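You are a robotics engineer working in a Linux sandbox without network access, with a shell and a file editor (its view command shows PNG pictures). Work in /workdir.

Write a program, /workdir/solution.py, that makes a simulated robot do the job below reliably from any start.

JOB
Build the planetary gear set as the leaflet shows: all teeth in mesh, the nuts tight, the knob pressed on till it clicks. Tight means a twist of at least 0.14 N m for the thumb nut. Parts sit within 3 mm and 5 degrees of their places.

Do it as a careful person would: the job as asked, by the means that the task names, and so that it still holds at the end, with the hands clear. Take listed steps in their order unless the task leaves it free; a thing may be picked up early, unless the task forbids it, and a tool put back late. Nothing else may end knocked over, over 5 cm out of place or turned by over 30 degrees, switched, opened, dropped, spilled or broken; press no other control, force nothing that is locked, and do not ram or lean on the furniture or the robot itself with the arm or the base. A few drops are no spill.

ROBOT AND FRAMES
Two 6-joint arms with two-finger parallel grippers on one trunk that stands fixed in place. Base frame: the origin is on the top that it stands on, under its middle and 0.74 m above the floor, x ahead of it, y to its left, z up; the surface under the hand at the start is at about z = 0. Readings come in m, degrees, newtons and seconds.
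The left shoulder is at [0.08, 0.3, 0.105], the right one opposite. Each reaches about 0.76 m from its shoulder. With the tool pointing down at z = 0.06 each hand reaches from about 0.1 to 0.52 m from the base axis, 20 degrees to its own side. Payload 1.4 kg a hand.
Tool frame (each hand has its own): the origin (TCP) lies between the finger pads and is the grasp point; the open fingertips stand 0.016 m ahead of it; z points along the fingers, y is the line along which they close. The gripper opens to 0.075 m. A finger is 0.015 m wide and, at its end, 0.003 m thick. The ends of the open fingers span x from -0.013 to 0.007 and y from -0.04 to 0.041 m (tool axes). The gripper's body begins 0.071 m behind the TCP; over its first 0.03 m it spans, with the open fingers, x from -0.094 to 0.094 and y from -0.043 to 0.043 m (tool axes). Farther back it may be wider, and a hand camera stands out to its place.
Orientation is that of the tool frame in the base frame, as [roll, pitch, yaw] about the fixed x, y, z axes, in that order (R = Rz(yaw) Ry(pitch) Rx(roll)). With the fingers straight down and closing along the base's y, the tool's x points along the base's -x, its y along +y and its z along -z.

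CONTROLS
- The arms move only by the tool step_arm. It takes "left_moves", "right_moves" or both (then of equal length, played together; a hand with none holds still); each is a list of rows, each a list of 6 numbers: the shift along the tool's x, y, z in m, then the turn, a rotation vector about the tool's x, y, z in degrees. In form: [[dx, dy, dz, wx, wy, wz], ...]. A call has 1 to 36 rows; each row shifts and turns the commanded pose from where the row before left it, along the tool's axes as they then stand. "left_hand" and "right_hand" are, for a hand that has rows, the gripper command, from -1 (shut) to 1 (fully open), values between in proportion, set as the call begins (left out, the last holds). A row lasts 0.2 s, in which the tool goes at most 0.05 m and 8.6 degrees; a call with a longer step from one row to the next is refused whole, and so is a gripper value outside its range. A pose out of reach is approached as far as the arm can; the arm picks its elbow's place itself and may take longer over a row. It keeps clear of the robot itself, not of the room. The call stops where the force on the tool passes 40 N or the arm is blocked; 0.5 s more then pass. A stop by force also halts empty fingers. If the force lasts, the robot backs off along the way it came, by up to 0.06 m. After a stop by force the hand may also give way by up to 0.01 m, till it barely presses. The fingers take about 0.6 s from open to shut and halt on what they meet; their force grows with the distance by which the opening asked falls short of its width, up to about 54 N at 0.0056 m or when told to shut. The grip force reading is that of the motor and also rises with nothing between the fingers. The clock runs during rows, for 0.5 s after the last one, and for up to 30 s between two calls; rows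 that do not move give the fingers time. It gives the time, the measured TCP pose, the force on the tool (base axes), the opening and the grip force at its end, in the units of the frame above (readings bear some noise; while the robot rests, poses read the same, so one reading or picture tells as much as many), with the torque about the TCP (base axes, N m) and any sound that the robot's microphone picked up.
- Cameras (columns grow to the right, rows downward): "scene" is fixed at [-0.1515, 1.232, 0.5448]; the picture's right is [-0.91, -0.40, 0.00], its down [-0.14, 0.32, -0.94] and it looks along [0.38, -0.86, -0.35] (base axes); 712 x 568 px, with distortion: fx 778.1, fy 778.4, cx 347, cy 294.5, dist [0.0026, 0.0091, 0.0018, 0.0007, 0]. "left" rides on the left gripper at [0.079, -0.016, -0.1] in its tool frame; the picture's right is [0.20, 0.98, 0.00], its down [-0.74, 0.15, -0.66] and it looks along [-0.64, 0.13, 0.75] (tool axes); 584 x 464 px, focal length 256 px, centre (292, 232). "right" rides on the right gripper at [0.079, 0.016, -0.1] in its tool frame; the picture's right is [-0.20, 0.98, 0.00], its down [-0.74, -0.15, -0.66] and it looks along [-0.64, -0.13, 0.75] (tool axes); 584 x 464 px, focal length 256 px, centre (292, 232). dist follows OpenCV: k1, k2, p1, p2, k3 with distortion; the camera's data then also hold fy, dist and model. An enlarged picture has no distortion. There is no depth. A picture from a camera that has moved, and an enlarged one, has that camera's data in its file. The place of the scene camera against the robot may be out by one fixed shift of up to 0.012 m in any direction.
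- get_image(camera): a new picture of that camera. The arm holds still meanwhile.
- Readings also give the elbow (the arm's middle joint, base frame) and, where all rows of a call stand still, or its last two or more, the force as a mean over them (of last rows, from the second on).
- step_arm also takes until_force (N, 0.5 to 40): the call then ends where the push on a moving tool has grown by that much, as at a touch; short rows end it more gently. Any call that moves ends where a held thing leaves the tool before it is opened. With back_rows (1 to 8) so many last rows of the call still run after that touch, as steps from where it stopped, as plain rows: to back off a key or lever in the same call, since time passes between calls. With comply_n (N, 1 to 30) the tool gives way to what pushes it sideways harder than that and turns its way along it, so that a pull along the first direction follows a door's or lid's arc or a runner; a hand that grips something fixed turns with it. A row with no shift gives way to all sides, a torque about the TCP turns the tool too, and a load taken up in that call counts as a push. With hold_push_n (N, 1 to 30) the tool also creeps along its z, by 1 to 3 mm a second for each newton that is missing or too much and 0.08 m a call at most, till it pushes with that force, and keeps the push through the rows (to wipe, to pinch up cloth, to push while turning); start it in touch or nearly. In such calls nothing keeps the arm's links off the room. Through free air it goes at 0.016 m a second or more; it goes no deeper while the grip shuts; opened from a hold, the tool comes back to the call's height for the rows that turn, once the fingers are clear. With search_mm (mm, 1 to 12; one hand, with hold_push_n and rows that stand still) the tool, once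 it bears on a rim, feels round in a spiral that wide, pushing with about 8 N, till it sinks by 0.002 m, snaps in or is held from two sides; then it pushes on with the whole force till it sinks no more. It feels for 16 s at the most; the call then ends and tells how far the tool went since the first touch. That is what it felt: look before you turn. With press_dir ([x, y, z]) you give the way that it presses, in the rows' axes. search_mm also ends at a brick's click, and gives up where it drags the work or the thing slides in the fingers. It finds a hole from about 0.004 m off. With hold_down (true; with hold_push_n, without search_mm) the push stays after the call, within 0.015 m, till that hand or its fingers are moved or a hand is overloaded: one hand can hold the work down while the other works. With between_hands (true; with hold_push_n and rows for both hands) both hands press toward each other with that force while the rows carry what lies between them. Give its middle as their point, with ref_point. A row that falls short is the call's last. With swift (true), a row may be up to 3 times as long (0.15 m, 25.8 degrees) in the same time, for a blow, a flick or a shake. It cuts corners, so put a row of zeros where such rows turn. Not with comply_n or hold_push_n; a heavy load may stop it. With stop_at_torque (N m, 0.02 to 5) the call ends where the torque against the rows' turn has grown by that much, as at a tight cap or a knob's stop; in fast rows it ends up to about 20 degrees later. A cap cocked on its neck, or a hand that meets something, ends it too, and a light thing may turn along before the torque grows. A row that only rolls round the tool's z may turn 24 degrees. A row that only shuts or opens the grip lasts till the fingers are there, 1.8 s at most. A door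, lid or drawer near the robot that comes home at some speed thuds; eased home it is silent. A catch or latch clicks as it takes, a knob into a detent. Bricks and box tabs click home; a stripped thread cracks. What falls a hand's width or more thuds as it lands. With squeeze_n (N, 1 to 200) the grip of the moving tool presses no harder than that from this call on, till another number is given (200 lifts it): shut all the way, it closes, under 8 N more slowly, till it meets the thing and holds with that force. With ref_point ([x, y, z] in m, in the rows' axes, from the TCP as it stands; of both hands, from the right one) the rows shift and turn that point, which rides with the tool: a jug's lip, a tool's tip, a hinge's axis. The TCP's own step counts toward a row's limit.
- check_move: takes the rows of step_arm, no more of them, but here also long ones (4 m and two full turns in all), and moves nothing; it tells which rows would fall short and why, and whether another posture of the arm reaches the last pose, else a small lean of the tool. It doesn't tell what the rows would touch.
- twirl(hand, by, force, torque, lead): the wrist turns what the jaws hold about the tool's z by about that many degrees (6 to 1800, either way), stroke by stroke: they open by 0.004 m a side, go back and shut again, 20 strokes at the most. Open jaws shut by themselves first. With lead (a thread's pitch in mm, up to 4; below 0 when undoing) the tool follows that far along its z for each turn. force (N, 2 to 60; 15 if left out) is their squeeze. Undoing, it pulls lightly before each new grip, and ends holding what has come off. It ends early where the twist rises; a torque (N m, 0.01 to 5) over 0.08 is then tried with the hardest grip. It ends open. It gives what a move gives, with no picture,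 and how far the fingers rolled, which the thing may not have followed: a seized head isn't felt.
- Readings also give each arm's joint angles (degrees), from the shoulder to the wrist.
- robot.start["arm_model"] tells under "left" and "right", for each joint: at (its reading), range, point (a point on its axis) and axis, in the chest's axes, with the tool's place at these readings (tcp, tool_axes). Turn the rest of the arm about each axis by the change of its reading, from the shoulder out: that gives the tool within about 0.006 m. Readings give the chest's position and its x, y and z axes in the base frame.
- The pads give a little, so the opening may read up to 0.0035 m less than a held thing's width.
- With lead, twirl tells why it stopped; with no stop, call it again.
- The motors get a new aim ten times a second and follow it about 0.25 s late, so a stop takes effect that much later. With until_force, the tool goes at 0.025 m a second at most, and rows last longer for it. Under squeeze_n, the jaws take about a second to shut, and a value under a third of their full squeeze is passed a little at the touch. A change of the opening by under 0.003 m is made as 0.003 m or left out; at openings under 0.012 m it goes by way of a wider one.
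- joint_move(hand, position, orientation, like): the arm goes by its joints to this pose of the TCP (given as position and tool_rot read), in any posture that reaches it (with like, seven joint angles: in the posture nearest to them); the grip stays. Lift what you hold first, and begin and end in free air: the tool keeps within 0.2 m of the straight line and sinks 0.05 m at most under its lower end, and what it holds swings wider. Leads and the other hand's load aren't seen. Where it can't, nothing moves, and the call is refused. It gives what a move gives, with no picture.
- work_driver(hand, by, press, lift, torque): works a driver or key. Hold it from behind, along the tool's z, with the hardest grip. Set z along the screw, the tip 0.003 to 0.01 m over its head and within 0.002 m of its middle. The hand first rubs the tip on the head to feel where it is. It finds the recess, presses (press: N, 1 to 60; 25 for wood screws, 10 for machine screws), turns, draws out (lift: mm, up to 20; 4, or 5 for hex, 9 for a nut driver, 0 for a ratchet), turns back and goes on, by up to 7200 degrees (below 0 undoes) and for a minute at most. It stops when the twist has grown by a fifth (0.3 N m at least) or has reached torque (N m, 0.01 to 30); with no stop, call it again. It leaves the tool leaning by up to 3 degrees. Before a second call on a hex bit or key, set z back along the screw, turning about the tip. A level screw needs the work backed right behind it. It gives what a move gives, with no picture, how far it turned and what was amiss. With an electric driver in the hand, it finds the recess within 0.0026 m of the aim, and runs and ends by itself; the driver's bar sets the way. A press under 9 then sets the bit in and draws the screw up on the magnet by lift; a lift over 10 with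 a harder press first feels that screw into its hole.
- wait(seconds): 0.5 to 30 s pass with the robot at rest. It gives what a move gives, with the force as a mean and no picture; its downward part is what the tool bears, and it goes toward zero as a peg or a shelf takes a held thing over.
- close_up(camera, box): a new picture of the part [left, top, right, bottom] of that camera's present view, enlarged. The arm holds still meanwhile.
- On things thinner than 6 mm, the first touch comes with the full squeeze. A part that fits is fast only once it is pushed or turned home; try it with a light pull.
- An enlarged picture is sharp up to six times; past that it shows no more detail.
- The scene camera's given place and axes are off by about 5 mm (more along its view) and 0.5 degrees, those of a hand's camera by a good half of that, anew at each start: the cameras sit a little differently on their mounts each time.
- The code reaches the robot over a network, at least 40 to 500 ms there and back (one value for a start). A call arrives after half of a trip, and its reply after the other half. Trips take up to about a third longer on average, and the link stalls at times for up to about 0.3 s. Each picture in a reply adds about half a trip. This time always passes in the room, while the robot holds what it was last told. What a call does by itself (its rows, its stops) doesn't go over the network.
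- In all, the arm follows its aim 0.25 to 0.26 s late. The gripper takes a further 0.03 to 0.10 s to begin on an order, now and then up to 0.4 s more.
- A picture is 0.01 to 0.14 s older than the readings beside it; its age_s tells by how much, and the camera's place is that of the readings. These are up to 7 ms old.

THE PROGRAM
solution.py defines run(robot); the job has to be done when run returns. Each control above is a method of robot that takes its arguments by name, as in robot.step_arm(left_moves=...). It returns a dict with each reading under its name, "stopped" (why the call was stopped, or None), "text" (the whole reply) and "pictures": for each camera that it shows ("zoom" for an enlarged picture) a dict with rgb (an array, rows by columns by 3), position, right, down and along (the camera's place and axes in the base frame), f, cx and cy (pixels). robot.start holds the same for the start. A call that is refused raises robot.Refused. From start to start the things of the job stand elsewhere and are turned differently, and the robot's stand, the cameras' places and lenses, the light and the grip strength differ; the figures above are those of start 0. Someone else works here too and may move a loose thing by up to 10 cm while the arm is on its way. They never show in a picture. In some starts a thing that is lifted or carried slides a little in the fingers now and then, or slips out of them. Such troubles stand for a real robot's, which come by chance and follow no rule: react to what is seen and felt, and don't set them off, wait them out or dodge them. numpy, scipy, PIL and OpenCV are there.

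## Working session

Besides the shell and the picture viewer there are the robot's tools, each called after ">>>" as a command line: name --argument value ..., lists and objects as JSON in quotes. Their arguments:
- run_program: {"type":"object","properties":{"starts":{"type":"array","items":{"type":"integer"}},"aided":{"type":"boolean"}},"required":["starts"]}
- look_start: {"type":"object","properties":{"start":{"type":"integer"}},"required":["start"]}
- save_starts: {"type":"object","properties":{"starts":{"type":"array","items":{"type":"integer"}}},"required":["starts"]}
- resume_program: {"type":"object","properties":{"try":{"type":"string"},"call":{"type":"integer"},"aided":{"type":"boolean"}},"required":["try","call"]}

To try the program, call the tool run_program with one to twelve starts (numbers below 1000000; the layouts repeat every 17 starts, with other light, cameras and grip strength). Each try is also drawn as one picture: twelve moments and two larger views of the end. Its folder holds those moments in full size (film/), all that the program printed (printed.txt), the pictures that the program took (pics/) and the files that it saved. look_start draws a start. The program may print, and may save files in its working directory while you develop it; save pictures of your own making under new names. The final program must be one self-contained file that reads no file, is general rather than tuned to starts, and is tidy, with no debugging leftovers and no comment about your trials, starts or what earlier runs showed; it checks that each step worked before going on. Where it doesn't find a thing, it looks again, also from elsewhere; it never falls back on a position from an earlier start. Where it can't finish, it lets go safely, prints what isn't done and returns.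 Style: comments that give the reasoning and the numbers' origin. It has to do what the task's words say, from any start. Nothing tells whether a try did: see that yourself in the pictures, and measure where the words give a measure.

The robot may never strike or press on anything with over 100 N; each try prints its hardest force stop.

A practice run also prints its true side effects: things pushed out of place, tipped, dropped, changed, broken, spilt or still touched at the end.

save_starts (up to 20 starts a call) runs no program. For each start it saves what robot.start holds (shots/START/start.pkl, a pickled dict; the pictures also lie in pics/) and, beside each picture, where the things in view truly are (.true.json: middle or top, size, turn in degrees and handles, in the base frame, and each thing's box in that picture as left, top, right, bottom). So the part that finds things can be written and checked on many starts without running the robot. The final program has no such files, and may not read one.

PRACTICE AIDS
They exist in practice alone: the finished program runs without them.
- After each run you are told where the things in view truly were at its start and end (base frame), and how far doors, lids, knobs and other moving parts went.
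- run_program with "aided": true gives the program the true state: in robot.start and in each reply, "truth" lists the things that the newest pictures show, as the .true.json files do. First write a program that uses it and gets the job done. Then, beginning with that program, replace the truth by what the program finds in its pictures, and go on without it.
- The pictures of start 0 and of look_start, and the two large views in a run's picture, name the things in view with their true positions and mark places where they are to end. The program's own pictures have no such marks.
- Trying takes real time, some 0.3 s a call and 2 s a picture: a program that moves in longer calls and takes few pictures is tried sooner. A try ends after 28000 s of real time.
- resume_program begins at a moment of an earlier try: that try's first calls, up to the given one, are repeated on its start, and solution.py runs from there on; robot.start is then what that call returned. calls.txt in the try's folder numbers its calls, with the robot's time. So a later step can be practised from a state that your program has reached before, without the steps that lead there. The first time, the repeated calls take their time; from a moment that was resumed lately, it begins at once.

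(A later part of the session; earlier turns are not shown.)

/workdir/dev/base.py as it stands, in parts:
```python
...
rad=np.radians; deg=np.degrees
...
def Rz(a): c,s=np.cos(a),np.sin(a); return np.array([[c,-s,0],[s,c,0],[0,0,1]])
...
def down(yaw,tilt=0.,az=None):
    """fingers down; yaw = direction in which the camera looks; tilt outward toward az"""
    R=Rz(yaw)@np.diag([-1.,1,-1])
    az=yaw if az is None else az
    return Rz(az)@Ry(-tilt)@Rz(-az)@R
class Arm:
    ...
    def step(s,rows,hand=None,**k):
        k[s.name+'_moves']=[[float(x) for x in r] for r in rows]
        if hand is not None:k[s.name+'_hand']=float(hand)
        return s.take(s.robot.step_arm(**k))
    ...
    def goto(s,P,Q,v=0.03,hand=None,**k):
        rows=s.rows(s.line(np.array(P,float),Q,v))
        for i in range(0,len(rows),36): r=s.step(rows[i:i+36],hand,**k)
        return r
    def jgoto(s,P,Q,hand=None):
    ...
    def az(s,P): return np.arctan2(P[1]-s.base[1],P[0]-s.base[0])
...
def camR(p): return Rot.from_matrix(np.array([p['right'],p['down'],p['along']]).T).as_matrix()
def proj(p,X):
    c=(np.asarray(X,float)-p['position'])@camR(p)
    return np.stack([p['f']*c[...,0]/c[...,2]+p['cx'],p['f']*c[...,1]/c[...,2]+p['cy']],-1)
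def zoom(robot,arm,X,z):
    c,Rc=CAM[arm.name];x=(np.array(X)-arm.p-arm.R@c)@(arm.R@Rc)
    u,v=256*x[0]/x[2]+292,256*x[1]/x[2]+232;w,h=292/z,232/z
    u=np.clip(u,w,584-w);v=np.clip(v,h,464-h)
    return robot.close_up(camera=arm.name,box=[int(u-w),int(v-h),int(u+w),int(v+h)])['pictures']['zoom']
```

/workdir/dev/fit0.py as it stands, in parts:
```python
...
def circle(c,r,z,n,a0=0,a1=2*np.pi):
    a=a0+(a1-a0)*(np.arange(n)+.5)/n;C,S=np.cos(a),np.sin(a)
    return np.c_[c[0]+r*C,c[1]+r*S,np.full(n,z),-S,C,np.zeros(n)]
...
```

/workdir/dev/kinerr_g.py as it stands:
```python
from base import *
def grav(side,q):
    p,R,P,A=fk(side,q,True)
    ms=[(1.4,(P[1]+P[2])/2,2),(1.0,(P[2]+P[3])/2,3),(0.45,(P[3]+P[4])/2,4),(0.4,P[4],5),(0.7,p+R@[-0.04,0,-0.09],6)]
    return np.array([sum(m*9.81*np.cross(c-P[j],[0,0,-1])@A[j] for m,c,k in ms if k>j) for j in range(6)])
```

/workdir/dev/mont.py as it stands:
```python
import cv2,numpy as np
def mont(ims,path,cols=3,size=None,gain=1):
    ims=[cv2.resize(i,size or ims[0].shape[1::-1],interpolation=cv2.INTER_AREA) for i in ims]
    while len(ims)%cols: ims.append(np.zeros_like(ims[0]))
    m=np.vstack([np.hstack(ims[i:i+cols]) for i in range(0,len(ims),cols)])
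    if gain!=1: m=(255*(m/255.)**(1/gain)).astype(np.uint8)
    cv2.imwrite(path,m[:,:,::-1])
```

```bash
cd /workdir/dev; sed -e "s/for mode in (.*):/for mode in ('gb',):/" kinerr2.py > k3.py; cat >> k3.py <<'E'
    if st==16 or st==15:
      for i,(l,p) in enumerate(d[:30]):
        Rc=camR(p);t=l['F0']['t'];v=t/np.linalg.norm(t);e=Rc.T@r[i,:3];w=Rc.T@r[i,3:]
        print(l['tag'],'f%4d'%p['f'],'uv',(t[:2]/t[2]).round(2),'d%.2f'%t[2],'q%.2f'%l['F0']['q'],'e',e.round(1),'along %.1f'%(e@v),'w',w.round(2),'W',r[i].round(1), deg(Q[i]).round(0))
E
python3 k3.py | cut -c1-200
```

```text
16 gb rms [0.65 0.53 0.94 0.27 0.24 0.13] max [1.79 1.35 3.01 0.65 0.45 0.32]
   off [ 0.47 -0.43  2.14 -0.89  1.35  1.25] mount [ 1.1204 -0.2279 -2.1878] [-0.4  -0.06 -0.22] g [ 0.    0.07 -0.21  0.06  0.1   0.04] b [-0.13 -0.01  0.02  0.   -0.01 -0.02]
stand f 655 uv [-0.28 -0.37] d0.31 q0.83 e [ 0.2  0.7 -0.3] along -0.6 w [0.1  0.15 0.14] W [-0.   0.5  0.6  0.1  0.2 -0. ] [ 45. -19. 107.  81.  91.  71.]
stand f 501 uv [-0.1  -0.58] d0.24 q0.85 e [ 0.1  0.7 -0.2] along -0.6 w [-0.19  0.27 -0.08] W [-0.   0.4  0.7  0.1  0.   0.3] [ 40. -26. 122.  58.  96.  64.]
stand f 631 uv [-0.09 -0.19] d0.30 q0.80 e [ 0.1 -0.3 -0.8] along -0.7 w [ 0.39 -0.02  0.28] W [-0.7 -0.4  0.4 -0.1  0.4 -0.2] [53.  9. 86. 83. 92. 80.]
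stand f 707 uv [ 0.15 -0.07] d0.34 q0.86 e [-0.8  0.9 -0.7] along -0.9 w [ 0.43 -0.33 -0.25] W [ 0.3 -0.6  1.2 -0.5  0.4 -0.1] [63. 12. 79. 83. 90. 60.]
stand f 570 uv [-0.29 -0.3 ] d0.28 q0.82 e [-0.4 -0.6  0.4] along 0.7 w [-0.24 -0.09 -0.06] W [-0.1  0.1 -0.8 -0.1  0.2 -0.1] [ 38.   4.  92.  67.  83. -92.]
stand f 487 uv [ 0.03 -0.49] d0.23 q0.81 e [-0.   0.1 -0.2] along -0.2 w [ 0.07  0.19 -0.01] W [-0.1 -0.1  0.2  0.   0.2  0.1] [ 47.  -5. 105.  65. 101.  81.]
small f 488 uv [ 0.02 -0.47] d0.24 q0.80 e [-0.2  0.2 -0.4] along -0.5 w [0.06 0.16 0.  ] W [-0.1 -0.2  0.5  0.   0.1  0.1] [ 48.  -5. 105.  65. 102.  82.]
small f 487 uv [ 0.02 -0.48] d0.24 q0.80 e [ 0.1  0.  -0.5] along -0.4 w [0.08 0.18 0.03] W [-0.3 -0.1  0.3  0.   0.2  0.1] [ 48.  -5. 105.  65. 102.  81.]
small f 487 uv [ 0.01 -0.48] d0.23 q0.80 e [-0.1 -0.3 -0.6] along -0.5 w [0.09 0.14 0.02] W [-0.5 -0.5  0.2 -0.   0.2  0.1] [ 47.  -6. 106.  65. 101.  81.]
small f 488 uv [ 0.02 -0.49] d0.24 q0.80 e [-0.2 -0.2 -0.7] along -0.5 w [0.11 0.15 0.03] W [-0.4 -0.5  0.3 -0.   0.2  0.1] [ 47.  -6. 105.  65. 101.  81.]
stand f 463 uv [ 0.11 -0.65] d0.22 q0.90 e [0.  0.9 0.3] along -0.2 w [-0.02  0.06 -0.43] W [ 0.6 -0.1  0.7 -0.4  0.1  0.2] [ 55.   2.  93.  64. 104.  26.]
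stand f 586 uv [ 0.28 -0.61] d0.28 q0.90 e [0.8 0.7 0.8] along 0.5 w [ 0.16 -0.02 -0.3 ] W [ 1.2  0.7  0.  -0.2  0.2  0.1] [52.  7. 72. 81. 94. 33.]
stand f 551 uv [-0.17 -0.37] d0.27 q0.83 e [1.  1.7 0.1] along -0.6 w [-0.58  0.1  -0.41] W [ 0.2 -1.3  1.4 -0.7  0.3  0. ] [ 64. -10. 110.  59. 111. -50.]
stand f 649 uv [-0.12 -0.22] d0.32 q0.78 e [-1.1 -2.4  0.4] along 1.0 w [ 0.37 -0.25  0.03] W [-1.8  0.3 -2.   0.2  0.3 -0.3] [ 24.   2.  94.  80.  75. -47.]
stand f 642 uv [ 0.11 -0.29] d0.32 q0.92 e [ 0.4 -0.1  0. ] along 0.1 w [-0.35 -0.26 -0.03] W [ 0.4 -0.1 -0.  -0.2  0.3 -0.2] [ 48.  -3.  92.  85.  91. -78.]
stand f 496 uv [-0.11 -0.6 ] d0.24 q0.84 e [ 0.1 -0.5 -0.5] along -0.2 w [-0.13  0.15  0.21] W [-0.6 -0.4 -0.1  0.3  0.1  0. ] [ 33. -21. 117.  62.  89.  66.]
small f 496 uv [-0.11 -0.58] d0.24 q0.83 e [0.5 0.2 0.5] along 0.3 w [-0.2   0.26  0.1 ] W [ 0.1  0.6 -0.4  0.3  0.1  0.2] [ 34. -21. 117.  62.  90.  67.]
small f 496 uv [-0.12 -0.59] d0.24 q0.85 e [ 0.4 -0.1  0.2] along 0.2 w [-0.14  0.27  0.12] W [-0.2  0.2 -0.3  0.3  0.1  0.2] [ 33. -21. 117.  62.  90.  66.]
small f 495 uv [-0.12 -0.6 ] d0.24 q0.84 e [ 0.6 -0.4 -0.4] along -0.2 w [-0.15  0.21  0.19] W [-0.8  0.1 -0.2  0.3  0.1  0.1] [ 32. -22. 118.  62.  90.  66.]
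small f 496 uv [-0.12 -0.6 ] d0.24 q0.85 e [ 0.3 -0.6 -0.8] along -0.4 w [-0.1   0.14  0.2 ] W [-1.  -0.5  0.   0.2  0.1  0. ] [ 33. -21. 118.  62.  89.  66.]
stand f 474 uv [-0.23 -0.33] d0.24 q0.88 e [-0.6 -1.1  0.2] along 0.7 w [ 0.02 -0.32  0.02] W [-0.7  0.5 -1.  -0.   0.2 -0.2] [ 43.  22.  77.  78.  91. -48.]
stand f 577 uv [-0.22 -0.08] d0.28 q0.83 e [-0.1  0.3 -0.8] along -0.8 w [ 0.3   0.32 -0.01] W [-0.  -0.1  0.9 -0.1  0.4  0.1] [ 45. -11. 117.  61.  77.  94.]
stand f 424 uv [-0.24 -0.45] d0.21 q0.89 e [ 0.3 -0.1  0.2] along 0.2 w [-0.32 -0.04 -0.1 ] W [ 0.3 -0.2 -0.1 -0.3  0.2 -0. ] [ 47.  10.  93.  63.  87. -68.]
stand f 564 uv [ 0.09 -0.18] d0.27 q0.69 e [-0.2  1.2 -0. ] along -0.3 w [-0.16 -0.47 -0.22] W [ 0.2 -0.9  0.9 -0.4  0.3 -0.2] [ 61.   4. 100.  73. 100.  -7.]
stand f 479 uv [-0.44 -0.48] d0.23 q0.80 e [-0.4 -1.   0.1] along 0.7 w [-0.02  0.07  0.09] W [-0.5 -0.1 -1.   0.1 -0.1  0. ] [ 33.  -8. 107.  57.  92. -18.]
stand f 477 uv [-0.08 -0.39] d0.24 q0.90 e [0.  0.1 1. ] along 0.8 w [-0.38 -0.21 -0.09] W [-0.3 -0.8 -0.5 -0.2  0.4 -0.1] [ 45.   7.  94.  70.  82. -86.]
small f 477 uv [-0.08 -0.38] d0.24 q0.91 e [0.  0.  0.7] along 0.6 w [-0.37 -0.16 -0.11] W [-0.2 -0.5 -0.4 -0.2  0.3 -0.1] [ 44.   7.  94.  71.  82. -86.]
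small f 477 uv [-0.07 -0.39] d0.24 q0.90 e [-0.2  0.4  1. ] along 0.8 w [-0.39 -0.25 -0.05] W [-0.6 -0.9 -0.4 -0.2  0.4 -0.2] [ 45.   7.  94.  71.  82. -86.]
small f 476 uv [-0.09 -0.4 ] d0.24 q0.88 e [-0.   0.1  0.8] along 0.7 w [-0.38 -0.21 -0.04] W [-0.3 -0.6 -0.4 -0.2  0.3 -0.2] [ 45.   7.  93.  71.  82. -86.]
small f 477 uv [-0.08 -0.4 ] d0.24 q0.88 e [0.1 0.  0.5] along 0.4 w [-0.32 -0.16 -0.07] W [-0.1 -0.4 -0.3 -0.2  0.3 -0.1] [ 45.   7.  93.  71.  82. -86.]
15 gb rms [0.51 1.03 0.52 0.28 0.21 0.1 ] max [1.31 2.63 1.98 0.74 0.46 0.33]
   off [ 0.18  1.06 -0.59  1.54 -0.04 -2.36] mount [ 3.4694 -0.0218 -1.4779] [-0.14  0.02 -0.21] g [ 0.   -0.08  0.04  0.18 -0.89  0.  ] b [-0.18 -0.02 -0.    0.04 -0.11 -0.04]
stand f 747 uv [ 0.04 -0.33] d0.36 q0.83 e [ 0.1 -0.7 -0.8] along -0.6 w [ 0.16  0.44 -0.02] W [ 0.1 -1.1  0.1 -0.3  0.3  0.2] [  -4.  -25.  102.   83.   83. -113.]
stand f 586 uv [-0.26 -0.23] d0.29 q0.90 e [ 0.9  0.2 -0.1] along -0.4 w [-0.07  0.16  0.13] W [-0.8  0.4  0.2  0.1  0.2  0. ] [ 16. -14. 108.  84.  89. -66.]
stand f 427 uv [-0.08 -0.61] d0.21 q0.84 e [0.5 0.7 0.6] along 0.1 w [-0.25 -0.    0.15] W [-0.4  1.   0.2  0.3  0.1 -0. ] [ 19. -16. 113.  66.  82. -70.]
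stand f 503 uv [-0.14 -0.53] d0.25 q0.90 e [ 1.7 -0.   0.4] along 0.1 w [-0.48  0.17  0.27] W [-1.   1.4 -0.3  0.6 -0.1 -0.1] [ 25.   8.  84.  84.  91. -29.]
stand f 480 uv [-0.08 -0.55] d0.24 q0.86 e [-0.  -0.1 -0. ] along 0.0 w [ 0.02  0.08 -0.01] W [-0.  -0.1 -0.1  0.   0.   0.1] [  5. -14. 108.  65.  77. -23.]
stand f 508 uv [ 0.33 -0.2 ] d0.26 q0.94 e [-1.  -0.8 -0.2] along -0.4 w [ 0.1  -0.38 -0.31] W [ 0.1 -1.3 -0.1 -0.4 -0.2 -0.1] [  8.  -1. 104.  67. 100. -45.]
small f 507 uv [ 0.32 -0.18] d0.26 q0.90 e [-0.9 -1.  -0.4] along -0.5 w [ 0.08 -0.34 -0.3 ] W [-0.1 -1.4 -0.2 -0.4 -0.2 -0. ] [  7.  -2. 105.  67. 100. -45.]
small f 509 uv [ 0.32 -0.18] d0.26 q0.89 e [-0.4 -1.   0. ] along 0.1 w [ 0.06 -0.27 -0.34] W [-0.1 -0.9 -0.6 -0.4 -0.2  0. ] [  8.  -2. 105.  67. 100. -45.]
small f 508 uv [ 0.3  -0.18] d0.26 q0.87 e [-0.7 -0.8  0.2] along 0.1 w [ 0.03 -0.29 -0.31] W [ 0.2 -0.9 -0.5 -0.3 -0.2  0. ] [  8.  -2. 105.  67. 100. -44.]
small f 509 uv [ 0.31 -0.19] d0.26 q0.91 e [-1.1 -1.2 -0.1] along -0.2 w [ 0.09 -0.33 -0.29] W [ 0.1 -1.6 -0.5 -0.4 -0.2 -0. ] [  8.  -2. 105.  67. 100. -45.]
stand f 600 uv [ 0.09 -0.57] d0.30 q0.87 e [-1.8 -0.5  0.3] along 0.4 w [ 0.06 -0.23 -0.  ] W [ 0.8 -1.6 -0.5 -0.1 -0.  -0.2] [ 10. -13.  90.  81.  89. -28.]
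stand f 586 uv [-0.2  -0.14] d0.29 q0.88 e [-0.2 -0.  -0.6] along -0.5 w [ 0.16 -0.16 -0.14] W [-0.5  0.2  0.3  0.   0.2  0.1] [  1. -19. 117.  58.  72.  59.]
stand f 675 uv [ 0.01 -0.21] d0.33 q0.88 e [-0.7 -1.4 -0.5] along -0.2 w [ 0.47 -0.04  0.07] W [-0.8  1.3 -0.6  0.5  0.  -0. ] [18. -2. 90. 84. 90. 89.]
stand f 536 uv [-0.24 -0.28] d0.27 q0.90 e [0.6 2.8 0.2] along -0.7 w [-0.65  0.07  0.28] W [-1.   2.4  1.1  0.7  0.2 -0. ] [ 41. -23. 124.  73. 108. -63.]
stand f 496 uv [-0.12 -0.59] d0.25 q0.92 e [-1.   0.2  0.6] along 0.5 w [-0.25 -0.02 -0.17] W [-0.3 -1.1 -0.5 -0.3 -0.1  0. ] [-1. -3. 92. 74. 85. 37.]
stand f 526 uv [-0.07 -0.5 ] d0.27 q0.94 e [-0.8  0.   0.6] along 0.6 w [-0.04  0.13  0.06] W [-0.5 -0.7 -0.6  0.  -0.1  0. ] [ 1.  5. 85. 83. 89. 57.]
small f 528 uv [-0.07 -0.48] d0.27 q0.94 e [-0.5  0.   0.2] along 0.2 w [-0.08  0.19  0.08] W [-0.4 -0.3 -0.2 -0.  -0.2  0.1] [ 2.  5. 85. 83. 89. 57.]
small f 526 uv [-0.06 -0.48] d0.27 q0.94 e [-0.4  0.5  0.8] along 0.5 w [-0.08  0.12  0.12] W [ 0.  -1.  -0.3 -0.  -0.2 -0. ] [ 2.  5. 85. 83. 89. 57.]
small f 528 uv [-0.08 -0.49] d0.27 q0.94 e [-0.5 -0.   0.6] along 0.5 w [-0.03  0.15  0.07] W [-0.2 -0.5 -0.5  0.  -0.2  0. ] [ 2.  5. 85. 83. 89. 57.]
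small f 528 uv [-0.06 -0.48] d0.27 q0.94 e [-0.7  0.3  0.6] along 0.5 w [-0.07  0.17  0.08] W [-0.4 -0.8 -0.4 -0.  -0.2  0. ] [ 2.  5. 85. 83. 89. 57.]
stand f 649 uv [-0.01 -0.27] d0.32 q0.81 e [-1.5 -1.  -0.3] along -0.0 w [ 0.14 -0.15 -0.07] W [ 0.  -1.7 -0.5 -0.2  0.  -0.1] [  6. -10.  98.  84.  86. -36.]
stand f 579 uv [-0.05 -0.06] d0.29 q0.84 e [ 0.  -0.4 -0.5] along -0.5 w [0.08 0.02 0.06] W [-0.6  0.2  0.1  0.1  0.1 -0. ] [ 11. -10. 113.  71.  82.  23.]
stand f 545 uv [ 0.27 -0.43] d0.28 q0.84 e [-1.6  0.2  1. ] along 0.5 w [-0.11 -0.19 -0.49] W [-0.6 -1.6 -0.9 -0.4  0.3  0.2] [-12. -17. 108.  79.  85.  30.]
stand f 473 uv [-0.13 -0.4 ] d0.24 q0.87 e [0.2 0.1 0.6] along 0.5 w [0.08 0.15 0.22] W [ 0.3 -0.4 -0.3  0.1 -0.3 -0. ] [  9.   0. 100.  70.  98.  85.]
stand f 612 uv [ 0.05 -0.36] d0.30 q0.82 e [ 1.9  0.1 -1.3] along -1.2 w [-0.08  0.47  0.57] W [-1.3  1.9 -0.   0.7  0.   0.1] [ 45.  -2.  99.  84. 118.  23.]
stand f 524 uv [-0.26 -0.64] d0.25 q0.83 e [ 0.4  0.6 -0.4] along -0.8 w [0.01 0.3  0.36] W [-0.6 -0.1  0.6  0.   0.4  0.1] [ -1. -33. 116.  81.  67. -93.]
small f 524 uv [-0.24 -0.62] d0.25 q0.83 e [ 0.4  0.5 -0.6] along -0.9 w [0.05 0.36 0.33] W [-0.6 -0.2  0.7 -0.   0.5  0.2] [ -3. -32. 116.  81.  67. -95.]
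small f 524 uv [-0.25 -0.63] d0.25 q0.82 e [ 0.3  0.7 -1. ] along -1.2 w [-0.01  0.26  0.35] W [-0.6 -0.5  0.9  0.1  0.4  0.1] [ -2. -33. 116.  81.  67. -94.]
small f 524 uv [-0.26 -0.64] d0.25 q0.83 e [ 0.5  0.5 -0.6] along -0.9 w [-0.03  0.27  0.37] W [-0.7 -0.3  0.6  0.1  0.4  0.1] [ -1. -33. 117.  81.  67. -93.]
small f 524 uv [-0.26 -0.64] d0.25 q0.86 e [-0.   0.6 -1.1] along -1.2 w [-0.03  0.15  0.35] W [-0.3 -0.8  1.   0.1  0.4 -0. ] [ -1. -33. 117.  81.  67. -93.]
14 gb rms [0.49 0.36 0.59 0.15 0.13 0.1 ] max [1.34 1.14 2.98 0.47 0.4  0.3 ]
   off [ 0.18 -1.17  2.32 -1.22 -0.48 -0.11] mount [ 2.1918 -0.0048  0.2535] [-0.45  0.12  0.1 ] g [ 0.    0.11 -0.22  0.49  0.57  0.22] b [-0.11 -0.04  0.02  0.03 -0.06 -0.04]
```

```bash
cd /workdir; cat > solution.py <<'E'
import sys; sys.path.insert(0,'/workdir/dev')
from base import *
def run(robot):
    L=Arm(robot,'left');log=[]
    sc=robot.start['pictures']['scene']
    def szoom(tag,X,z):
        u,v=proj(sc,X);w,h=356/z,284/z
        p=robot.close_up(camera='scene',box=[int(u-w),int(v-h),int(u+w),int(v+h)])['pictures']['zoom']
        log.append(dict(tag=tag,arm='scene',pic=p,X=X,p=L.p,R=L.R,w=L.width))
    def hz(tag,X,z):
        p=zoom(robot,L,X,z);log.append(dict(tag=tag,arm='left',pic=p,p=L.p,R=L.R,w=L.width))
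    P=np.array([0.25,0.5,0.165]);d=sc['position']-P;a=np.arctan2(d[1],d[0]);el=np.arctan2(d[2],np.hypot(*d[:2]))
    L.jgoto([0.3,0.3,0.15],down(0))
    for yaw in (a-np.pi/2,a):
        R=down(yaw,el,a)
        L.jgoto(P,R)
        for h in (1,-0.55):
            L.step([[0]*6]*4,h)
            szoom('a',L.p+L.R@[0,0,-0.11],1.7);szoom('b',L.p+L.R@[-0.015,0,-0.03],4.5)
    L.jgoto([0.3,0.3,0.15],down(0))
    for h in (1,0,-0.55,-1):
        L.step([[0]*6]*4,h);hz('h',L.p,1);hz('h',L.p+L.R@[0,0,0.01],3 if h>=0 else 6)
    pickle.dump(log,open('log.pkl','wb'))
E
```

```text
(no output)
```

>>> run_program --starts '[7]' --aided true

```text
start 7: the program ran to its end; ended at 30 s after 28 calls; force stops 0; side effects: none; picture: runs/009_start7/film.png
truly, at the start (base frame, m): gear stand middle [0.372, 0.195, 0.038], turned 176.0 degrees; sealed bearing middle [0.188, 0.299, 0.004], turned 151.0 degrees; planet gear middle [0.385, 0.343, 0.011], turned -97.0 degrees; sun gear middle [0.423, 0.595, 0.019], turned -83.0 degrees; long spacer middle [0.281, 0.048, 0.013], turned 82.0 degrees; short spacer middle [0.151, 0.169, 0.004], turned -89.0 degrees; sealed bearing middle [0.213, 0.423, 0.004], turned -107.0 degrees; ring gear middle [0.408, -0.209, 0.009], turned 14.0 degrees; planet gear middle [0.128, 0.454, 0.011], turned -156.0 degrees; short spacer middle [0.312, 0.538, 0.004], turned 98.0 degrees; sealed bearing middle [0.437, 0.479, 0.004], turned 30.0 degrees; planet gear middle [0.268, 0.335, 0.011], turned 108.0 degrees; long spacer middle [0.487, -0.038, 0.013], turned -114.0 degrees; carrier plate middle [0.354, 0.025, 0.004], turned -97.0 degrees; thumb nut middle [0.225, 0.164, 0.007], turned 73.0 degrees; thumb nut middle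 [0.231, 0.226, 0.007], turned 65.0 degrees
truly, at the end (base frame, m): gear stand middle [0.372, 0.195, 0.038], turned 176.0 degrees; sealed bearing middle [0.188, 0.299, 0.004], turned 151.0 degrees; planet gear middle [0.385, 0.343, 0.011], turned -97.0 degrees; sun gear middle [0.423, 0.595, 0.019], turned -83.0 degrees; long spacer middle [0.281, 0.048, 0.013], turned 82.0 degrees; short spacer middle [0.151, 0.169, 0.004], turned -89.0 degrees; sealed bearing middle [0.213, 0.423, 0.004], turned -107.0 degrees; ring gear middle [0.408, -0.209, 0.009], turned 14.0 degrees; planet gear middle [0.128, 0.454, 0.011], turned -156.0 degrees; short spacer middle [0.312, 0.538, 0.004], turned 98.0 degrees; sealed bearing middle [0.437, 0.479, 0.004], turned 30.0 degrees; planet gear middle [0.268, 0.335, 0.011], turned 108.0 degrees; long spacer middle [0.487, -0.038, 0.013], turned -114.0 degrees; carrier plate middle [0.354, 0.025, 0.004], turned -97.0 degrees; thumb nut middle [0.225, 0.164, 0.007], turned 73.0 degrees; thumb nut middle [0.231, 0.226, 0.007], turned 65.0 degrees
```

```bash
cd /workdir; python3 - <<'E'
import sys,glob,pickle; sys.path.insert(0,'dev')
from mont import *
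from base import *
d=sorted(glob.glob('runs/*'))[-1]; log=pickle.load(open(d+'/log.pkl','rb'))
print(d,[(l['tag'],l['w']) for l in log])
ims=[]
for k,l in enumerate(log[:8]):
    im=(255*(l['pic']['rgb']/255.)**(1/1.8)).astype(np.uint8).copy()
    st=0.05 if l['tag']=='a' else 0.01
    ax=0 if k<4 else 1
    for i in np.arange(-0.15,0.151,st):
        for j in np.arange(-0.3,0.051,st):
            v=np.zeros(3);v[ax]=i;v[2]=j
            if ax==0 and l['tag']=='b': v[1]=l['w']/2
            u=proj(l['pic'],l['p']+l['R']@v);cv2.circle(im,tuple(int(x) for x in u),4 if abs(i)+abs(j)<1e-6 else 2,(255,0,0),-1)
    ims.append(im)
mont([ims[i] for i in (0,4,1,3,5,7)],'dev/a.png',3,(660,527))
mont([l['pic']['rgb'] for l in log[8:]],'dev/b.png',4,(500,397),gain=1.8)
E
```

```text
runs/009_start7 [('a', 0.0751), ('b', 0.0751), ('a', 0.017), ('b', 0.017), ('a', 0.0751), ('b', 0.0751), ('a', 0.017), ('b', 0.017), ('h', 0.0751), ('h', 0.0751), ('h', 0.0381), ('h', 0.0381), ('h', 0.017), ('h', 0.017), ('h', 0.0), ('h', 0.0)]
```

View /workdir/dev/a.png

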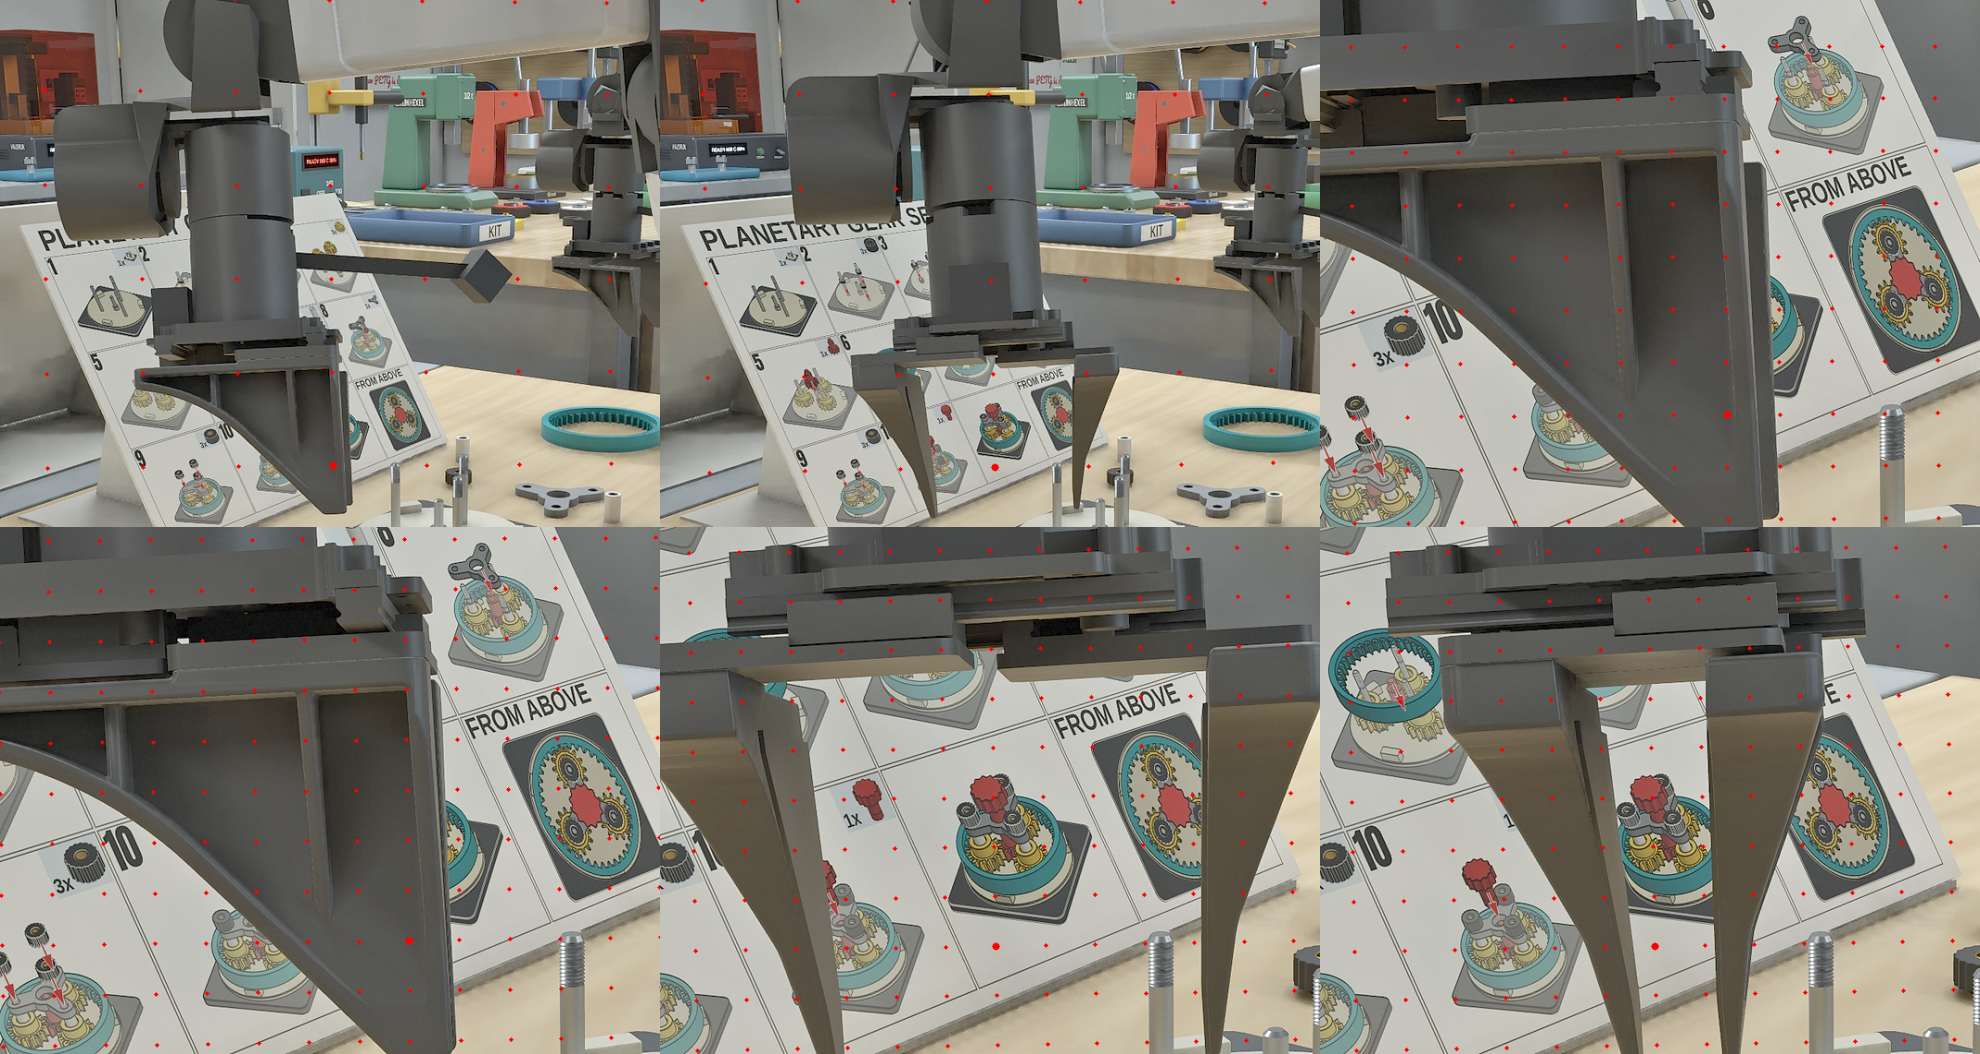

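View /workdir/dev/b.png

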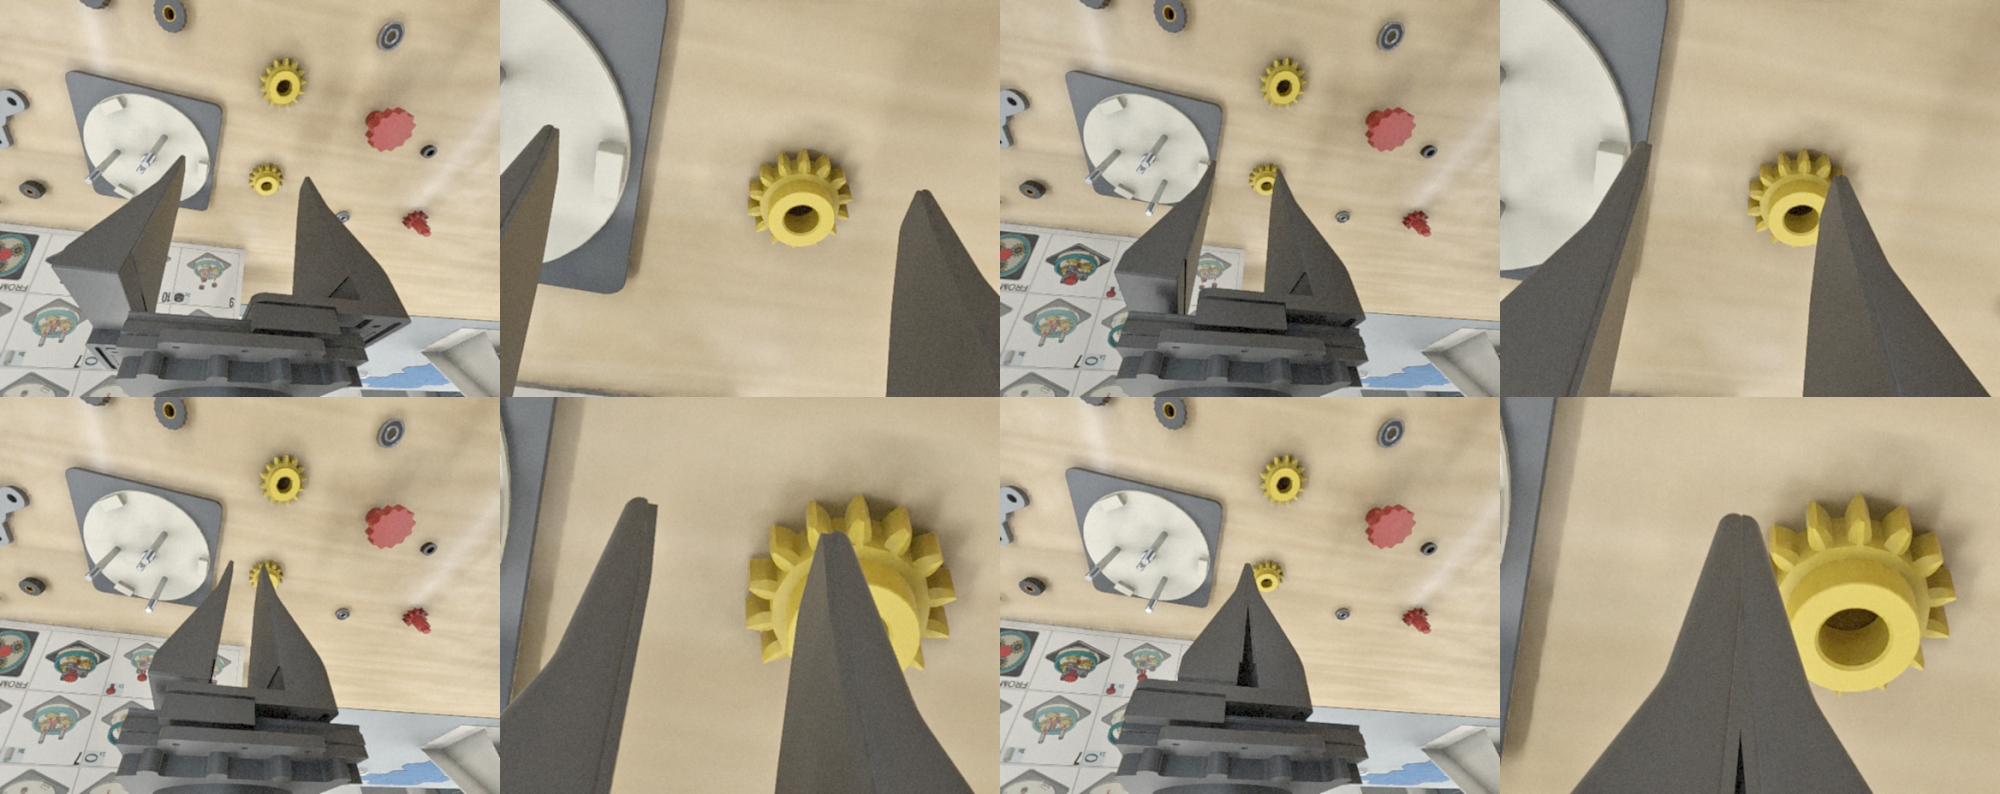

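```bash
cd /workdir; cat > solution.py <<'E'
import sys; sys.path.insert(0,'/workdir/dev')
from base import *
def run(robot):
    T=[t for t in robot.start['truth'] if t['name']=='gear stand'][0];S=np.array(T['centre'])
    A=Arm(robot,'left' if S[1]>0 else 'right');rng=np.random.default_rng(1)
    a=A.az(S);P0=np.r_[S[:2],0.115];Z=[0]*6
    def w(v): return list(A.R.T@np.array(v))+[0,0,0]
    for mode in ('plain','oneside','oneside2','dither'):
        E=[];D=[]
        for k in range(4):
            R=down(a+[0,1.2,-1.2,0.5][k],rad(8),a);P=P0+[*rng.uniform(-0.03,0.01,2),0]
            A.jgoto(P+[0,0,0.005],R);es=[]
            lat=np.array([-np.sin(a),np.cos(a),0])
            for it in range(4):
                e=P-A.p
                if mode=='plain': rows=[w(e),Z]
                elif mode=='oneside': v=0.003*lat+[0,0,0.005];rows=[w(e+v),Z,w(-v),Z]
                elif mode=='oneside2': v=0.004*lat+[0,0,0.008];rows=[w(e+v),Z,w(-v/3),w(-v/3),w(-v/3),Z]
                else: v=lat*0.003+[0,0,0.003];rows=[w(e+v),Z,w(-1.65*v),Z,w(1.05*v),Z,w(-0.6*v),Z,w(0.2*v)]
                A.step(rows);es.append(Rz(-a)@(A.p-P)*1000)
            p=A.p;A.step([w([0,0,-0.002])]*5+[Z]);D.append(Rz(-a)@(A.p-p)*1000);E.append(es)
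        print(mode,'rms per iteration',np.sqrt((np.array(E)**2).mean(0)).round(2).tolist(),'descent',np.round(D,1).tolist())
    P=np.array([0.25,A.base[1]+0.07*A.side,0.11]) if S[1]>0 else np.array([0.29,-0.17,0.11])
    if S[1]>0: P=np.array([0.25,0.27,0.11])
    A.jgoto(P,down(A.az(P)),-1);A.goto(P*[1,1,0]+[0,0,0.03],down(A.az(P)))
    for i in range(12):
        r=A.step([w([0,0,-0.0025]),Z,Z]);print(i,A.p,r[A.name+'_tool_rot'],r[A.name+'_mean force'],r['stopped'])
    A.step([w([0,0,0.01])]*5)
E
```

```text
(no output)
```

>>> run_program --starts '[16,15]' --aided true

```text
start 16: the program ran to its end; ended at 196 s after 111 calls; force stops 0; side effects: none; picture: runs/010_start16/film.png
truly, at the start (base frame, m): gear stand middle [0.301, 0.058, 0.038], turned -92.0 degrees; short spacer middle [0.395, 0.181, 0.004], turned -153.0 degrees; sealed bearing middle [0.334, -0.063, 0.004], turned 50.0 degrees; sun gear middle [0.475, 0.407, 0.019], turned 38.0 degrees; long spacer middle [0.167, 0.166, 0.013], turned 92.0 degrees; short spacer middle [0.472, -0.056, 0.004], turned -159.0 degrees; sealed bearing middle [0.307, 0.18, 0.004], turned 63.0 degrees; ring gear middle [0.52, -0.254, 0.009], turned 27.0 degrees; planet gear middle [0.093, 0.153, 0.011], turned 153.0 degrees; long spacer middle [0.439, -0.014, 0.013], turned -154.0 degrees; short spacer middle [0.148, 0.214, 0.004], turned 166.0 degrees; sealed bearing middle [0.232, 0.452, 0.004], turned 173.0 degrees; planet gear middle [0.361, 0.404, 0.011], turned -79.0 degrees; long spacer middle [0.345, 0.251, 0.013], turned 161.0 degrees; carrier plate middle [0.278, -0.227, 0.004], turned -101.0 degrees; thumb nut middle [0.15, 0.025, 0.007], turned -111.0 degrees
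truly, at the end (base frame, m): gear stand middle [0.301, 0.058, 0.038], turned -92.0 degrees; short spacer middle [0.395, 0.181, 0.004], turned -153.0 degrees; sealed bearing middle [0.334, -0.063, 0.004], turned 50.0 degrees; sun gear middle [0.475, 0.407, 0.019], turned 38.0 degrees; long spacer middle [0.167, 0.166, 0.013], turned 92.0 degrees; short spacer middle [0.472, -0.056, 0.004], turned -159.0 degrees; sealed bearing middle [0.307, 0.18, 0.004], turned 63.0 degrees; ring gear middle [0.52, -0.254, 0.009], turned 27.0 degrees; planet gear middle [0.093, 0.153, 0.011], turned 153.0 degrees; long spacer middle [0.439, -0.014, 0.013], turned -154.0 degrees; short spacer middle [0.148, 0.214, 0.004], turned 166.0 degrees; planet gear middle [0.361, 0.404, 0.011], turned -79.0 degrees; long spacer middle [0.345, 0.251, 0.013], turned 161.0 degrees; carrier plate middle [0.278, -0.227, 0.004], turned -101.0 degrees; thumb nut middle [0.15, 0.025, 0.007], turned -111.0 degrees; thumb nut middle [0.17, -0.18, 0.007], turned -169.0 degrees
plain rms per iteration [[0.26, 0.36, 0.87], [0.35, 0.24, 0.6], [0.23, 0.31, 0.66], [0.38, 0.39, 0.54]] descent [[0.1, 0.6, -9.1], [0.1, -0.3, -8.2], [0.3, 0.6, -8.4], [1.3, 0.1, -9.1]]
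oneside rms per iteration [[0.4, 0.36, 1.38], [0.28, 0.46, 0.68], [0.33, 0.26, 0.62], [0.24, 0.64, 0.57]] descent [[-0.2, 0.1, -10.1], [-0.5, -0.4, -9.9], [-1.0, -0.1, -10.6], [-0.4, -0.5, -9.8]]
oneside2 rms per iteration [[1.14, 1.36, 2.17], [0.37, 0.37, 1.3], [0.64, 0.36, 0.91], [0.3, 0.33, 1.24]] descent [[0.2, -0.1, -9.5], [-0.6, -0.8, -9.9], [-0.2, -0.4, -10.3], [0.4, -0.8, -9.8]]
dither rms per iteration [[1.06, 0.83, 0.54], [0.62, 0.3, 1.56], [0.63, 0.4, 1.09], [0.66, 0.45, 0.37]] descent [[0.6, -0.2, -8.3], [0.1, 0.3, -9.5], [-0.5, -0.2, -8.7], [-0.3, 0.1, -9.5]]
0 [0.2505 0.271  0.0288] [-179.9, 0.2, 171.2] [-0.05, -0.25, 1.14] None
1 [0.2501 0.2707 0.0265] [-179.9, 0.1, 171.1] [-0.29, -0.47, 1.27] None
2 [0.2496 0.2705 0.0242] [-179.9, 0.1, 171.1] [-0.19, -0.41, 1.11] None
3 [0.2502 0.2706 0.0208] [-179.9, 0.1, 171.1] [0.44, -0.03, 1.05] None
4 [0.2498 0.2707 0.0187] [-179.9, 0.0, 171.1] [0.46, -0.34, 0.82] None
5 [0.2503 0.2705 0.0166] [-179.9, 0.0, 171.1] [-0.25, -0.38, 1.01] None
6 [0.2505 0.2705 0.0164] [-179.9, 0.1, 171.1] [0.95, -0.65, 4.69] None
7 [0.2505 0.2705 0.0163] [-179.9, 0.1, 171.1] [0.86, -0.61, 6.27] None
8 [0.2505 0.2703 0.0162] [-179.9, 0.1, 171.1] [0.57, -0.33, 8.63] None
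9 [0.2507 0.2704 0.0159] [-179.9, 0.1, 171.1] [1.22, -0.48, 11.93] None
10 [0.2507 0.2704 0.0158] [-179.9, 0.1, 171.1] [1.04, -0.27, 13.84] None
11 [0.2508 0.2704 0.0157] [-179.9, 0.1, 171.1] [1.03, -0.34, 17.18] None

start 15: the program ran to its end; ended at 197 s after 111 calls; force stops 0; side effects: none; picture: runs/010_start15/film.png
truly, at the start (base frame, m): gear stand middle [0.345, -0.247, 0.038], turned 126.0 degrees; short spacer middle [0.291, -0.378, 0.004], turned 98.0 degrees; sealed bearing middle [0.191, -0.295, 0.004], turned 116.0 degrees; planet gear middle [0.035, -0.097, 0.011], turned 147.0 degrees; sun gear middle [0.327, -0.01, 0.019], turned -172.0 degrees; long spacer middle [0.399, -0.355, 0.013], turned 116.0 degrees; sealed bearing middle [0.163, -0.065, 0.004], turned 124.0 degrees; ring gear middle [0.649, -0.422, 0.009], turned 35.0 degrees; planet gear middle [0.407, -0.076, 0.011], turned 115.0 degrees; long spacer middle [0.227, -0.389, 0.013], turned -120.0 degrees; sealed bearing middle [0.496, -0.22, 0.004], turned 106.0 degrees; planet gear middle [0.229, 0.004, 0.011], turned 100.0 degrees; long spacer middle [0.58, -0.293, 0.013], turned 38.0 degrees; carrier plate middle [0.492, -0.489, 0.004], turned 71.0 degrees; thumb nut middle [0.476, -0.131, 0.007], turned -168.0 degrees; thumb nut middle [0.342, -0.463, 0.007], turned 179.0 degrees
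truly, at the end (base frame, m): gear stand middle [0.345, -0.247, 0.038], turned 126.0 degrees; short spacer middle [0.291, -0.378, 0.004], turned 98.0 degrees; sealed bearing middle [0.191, -0.295, 0.004], turned 116.0 degrees; planet gear middle [0.035, -0.097, 0.011], turned 147.0 degrees; sun gear middle [0.327, -0.01, 0.019], turned -172.0 degrees; long spacer middle [0.399, -0.355, 0.013], turned 116.0 degrees; short spacer middle [0.354, 0.039, 0.004], turned 40.0 degrees; sealed bearing middle [0.163, -0.065, 0.004], turned 124.0 degrees; ring gear middle [0.649, -0.422, 0.009], turned 35.0 degrees; planet gear middle [0.407, -0.076, 0.011], turned 115.0 degrees; long spacer middle [0.227, -0.389, 0.013], turned -120.0 degrees; short spacer middle [0.33, 0.112, 0.004], turned -69.0 degrees; sealed bearing middle [0.496, -0.22, 0.004], turned 106.0 degrees; planet gear middle [0.229, 0.004, 0.011], turned 100.0 degrees; long spacer middle [0.58, -0.293, 0.013], turned 38.0 degrees; carrier plate middle [0.492, -0.489, 0.004], turned 71.0 degrees
plain rms per iteration [[0.63, 0.51, 1.5], [0.34, 0.25, 0.83], [0.44, 0.73, 0.41], [0.19, 0.37, 1.3]] descent [[0.6, 0.4, -8.0], [0.9, -0.5, -9.7], [0.7, -0.4, -9.3], [-0.3, -0.5, -10.3]]
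oneside rms per iteration [[0.82, 0.66, 2.05], [0.72, 0.21, 1.23], [0.94, 0.64, 0.66], [0.9, 0.8, 0.79]] descent [[0.3, -1.3, -9.4], [1.2, -0.9, -8.9], [0.3, 0.5, -10.1], [0.0, 0.0, -9.0]]
oneside2 rms per iteration [[0.92, 1.19, 2.03], [0.37, 0.74, 1.63], [1.22, 0.76, 0.95], [1.0, 0.63, 1.05]] descent [[-0.3, 1.4, -10.2], [-0.9, -0.0, -9.2], [-0.1, 0.7, -9.7], [0.4, -0.4, -8.9]]
dither rms per iteration [[0.44, 0.47, 0.86], [0.93, 0.83, 0.6], [0.45, 0.45, 0.81], [0.3, 0.6, 0.83]] descent [[0.2, -0.1, -8.7], [0.5, -0.6, -7.8], [0.7, -0.4, -8.8], [0.7, -0.1, -8.8]]
0 [ 0.2896 -0.1685  0.0285] [179.9, 0.0, -150.4] [-0.14, 0.49, 0.71] None
1 [ 0.2898 -0.1697  0.026 ] [179.9, 0.0, -150.4] [-0.35, -0.08, 0.29] None
2 [ 0.2897 -0.1699  0.0238] [179.9, 0.0, -150.4] [-0.69, 0.09, 0.94] None
3 [ 0.2895 -0.1701  0.0212] [179.9, -0.1, -150.4] [-0.04, 0.1, 0.48] None
4 [ 0.2904 -0.1704  0.0185] [179.9, 0.0, -150.4] [-0.5, 0.14, 0.76] None
5 [ 0.2895 -0.1702  0.0165] [179.9, 0.0, -150.3] [0.31, 0.15, 2.63] None
6 [ 0.2901 -0.1707  0.0164] [179.9, 0.1, -150.4] [-0.27, 0.72, 3.96] None
7 [ 0.2902 -0.1707  0.0163] [179.9, 0.2, -150.5] [1.28, 1.89, 5.44] None
8 [ 0.2902 -0.1705  0.016 ] [179.9, 0.2, -150.4] [1.15, 1.38, 8.24] None
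9 [ 0.2901 -0.1704  0.0159] [179.9, 0.2, -150.4] [1.36, 1.64, 9.81] None
10 [ 0.2901 -0.1705  0.0156] [179.8, 0.2, -150.5] [1.17, 1.97, 9.96] None
11 [ 0.29   -0.1703  0.0155] [179.8, 0.2, -150.4] [2.03, 1.89, 12.07] None
```

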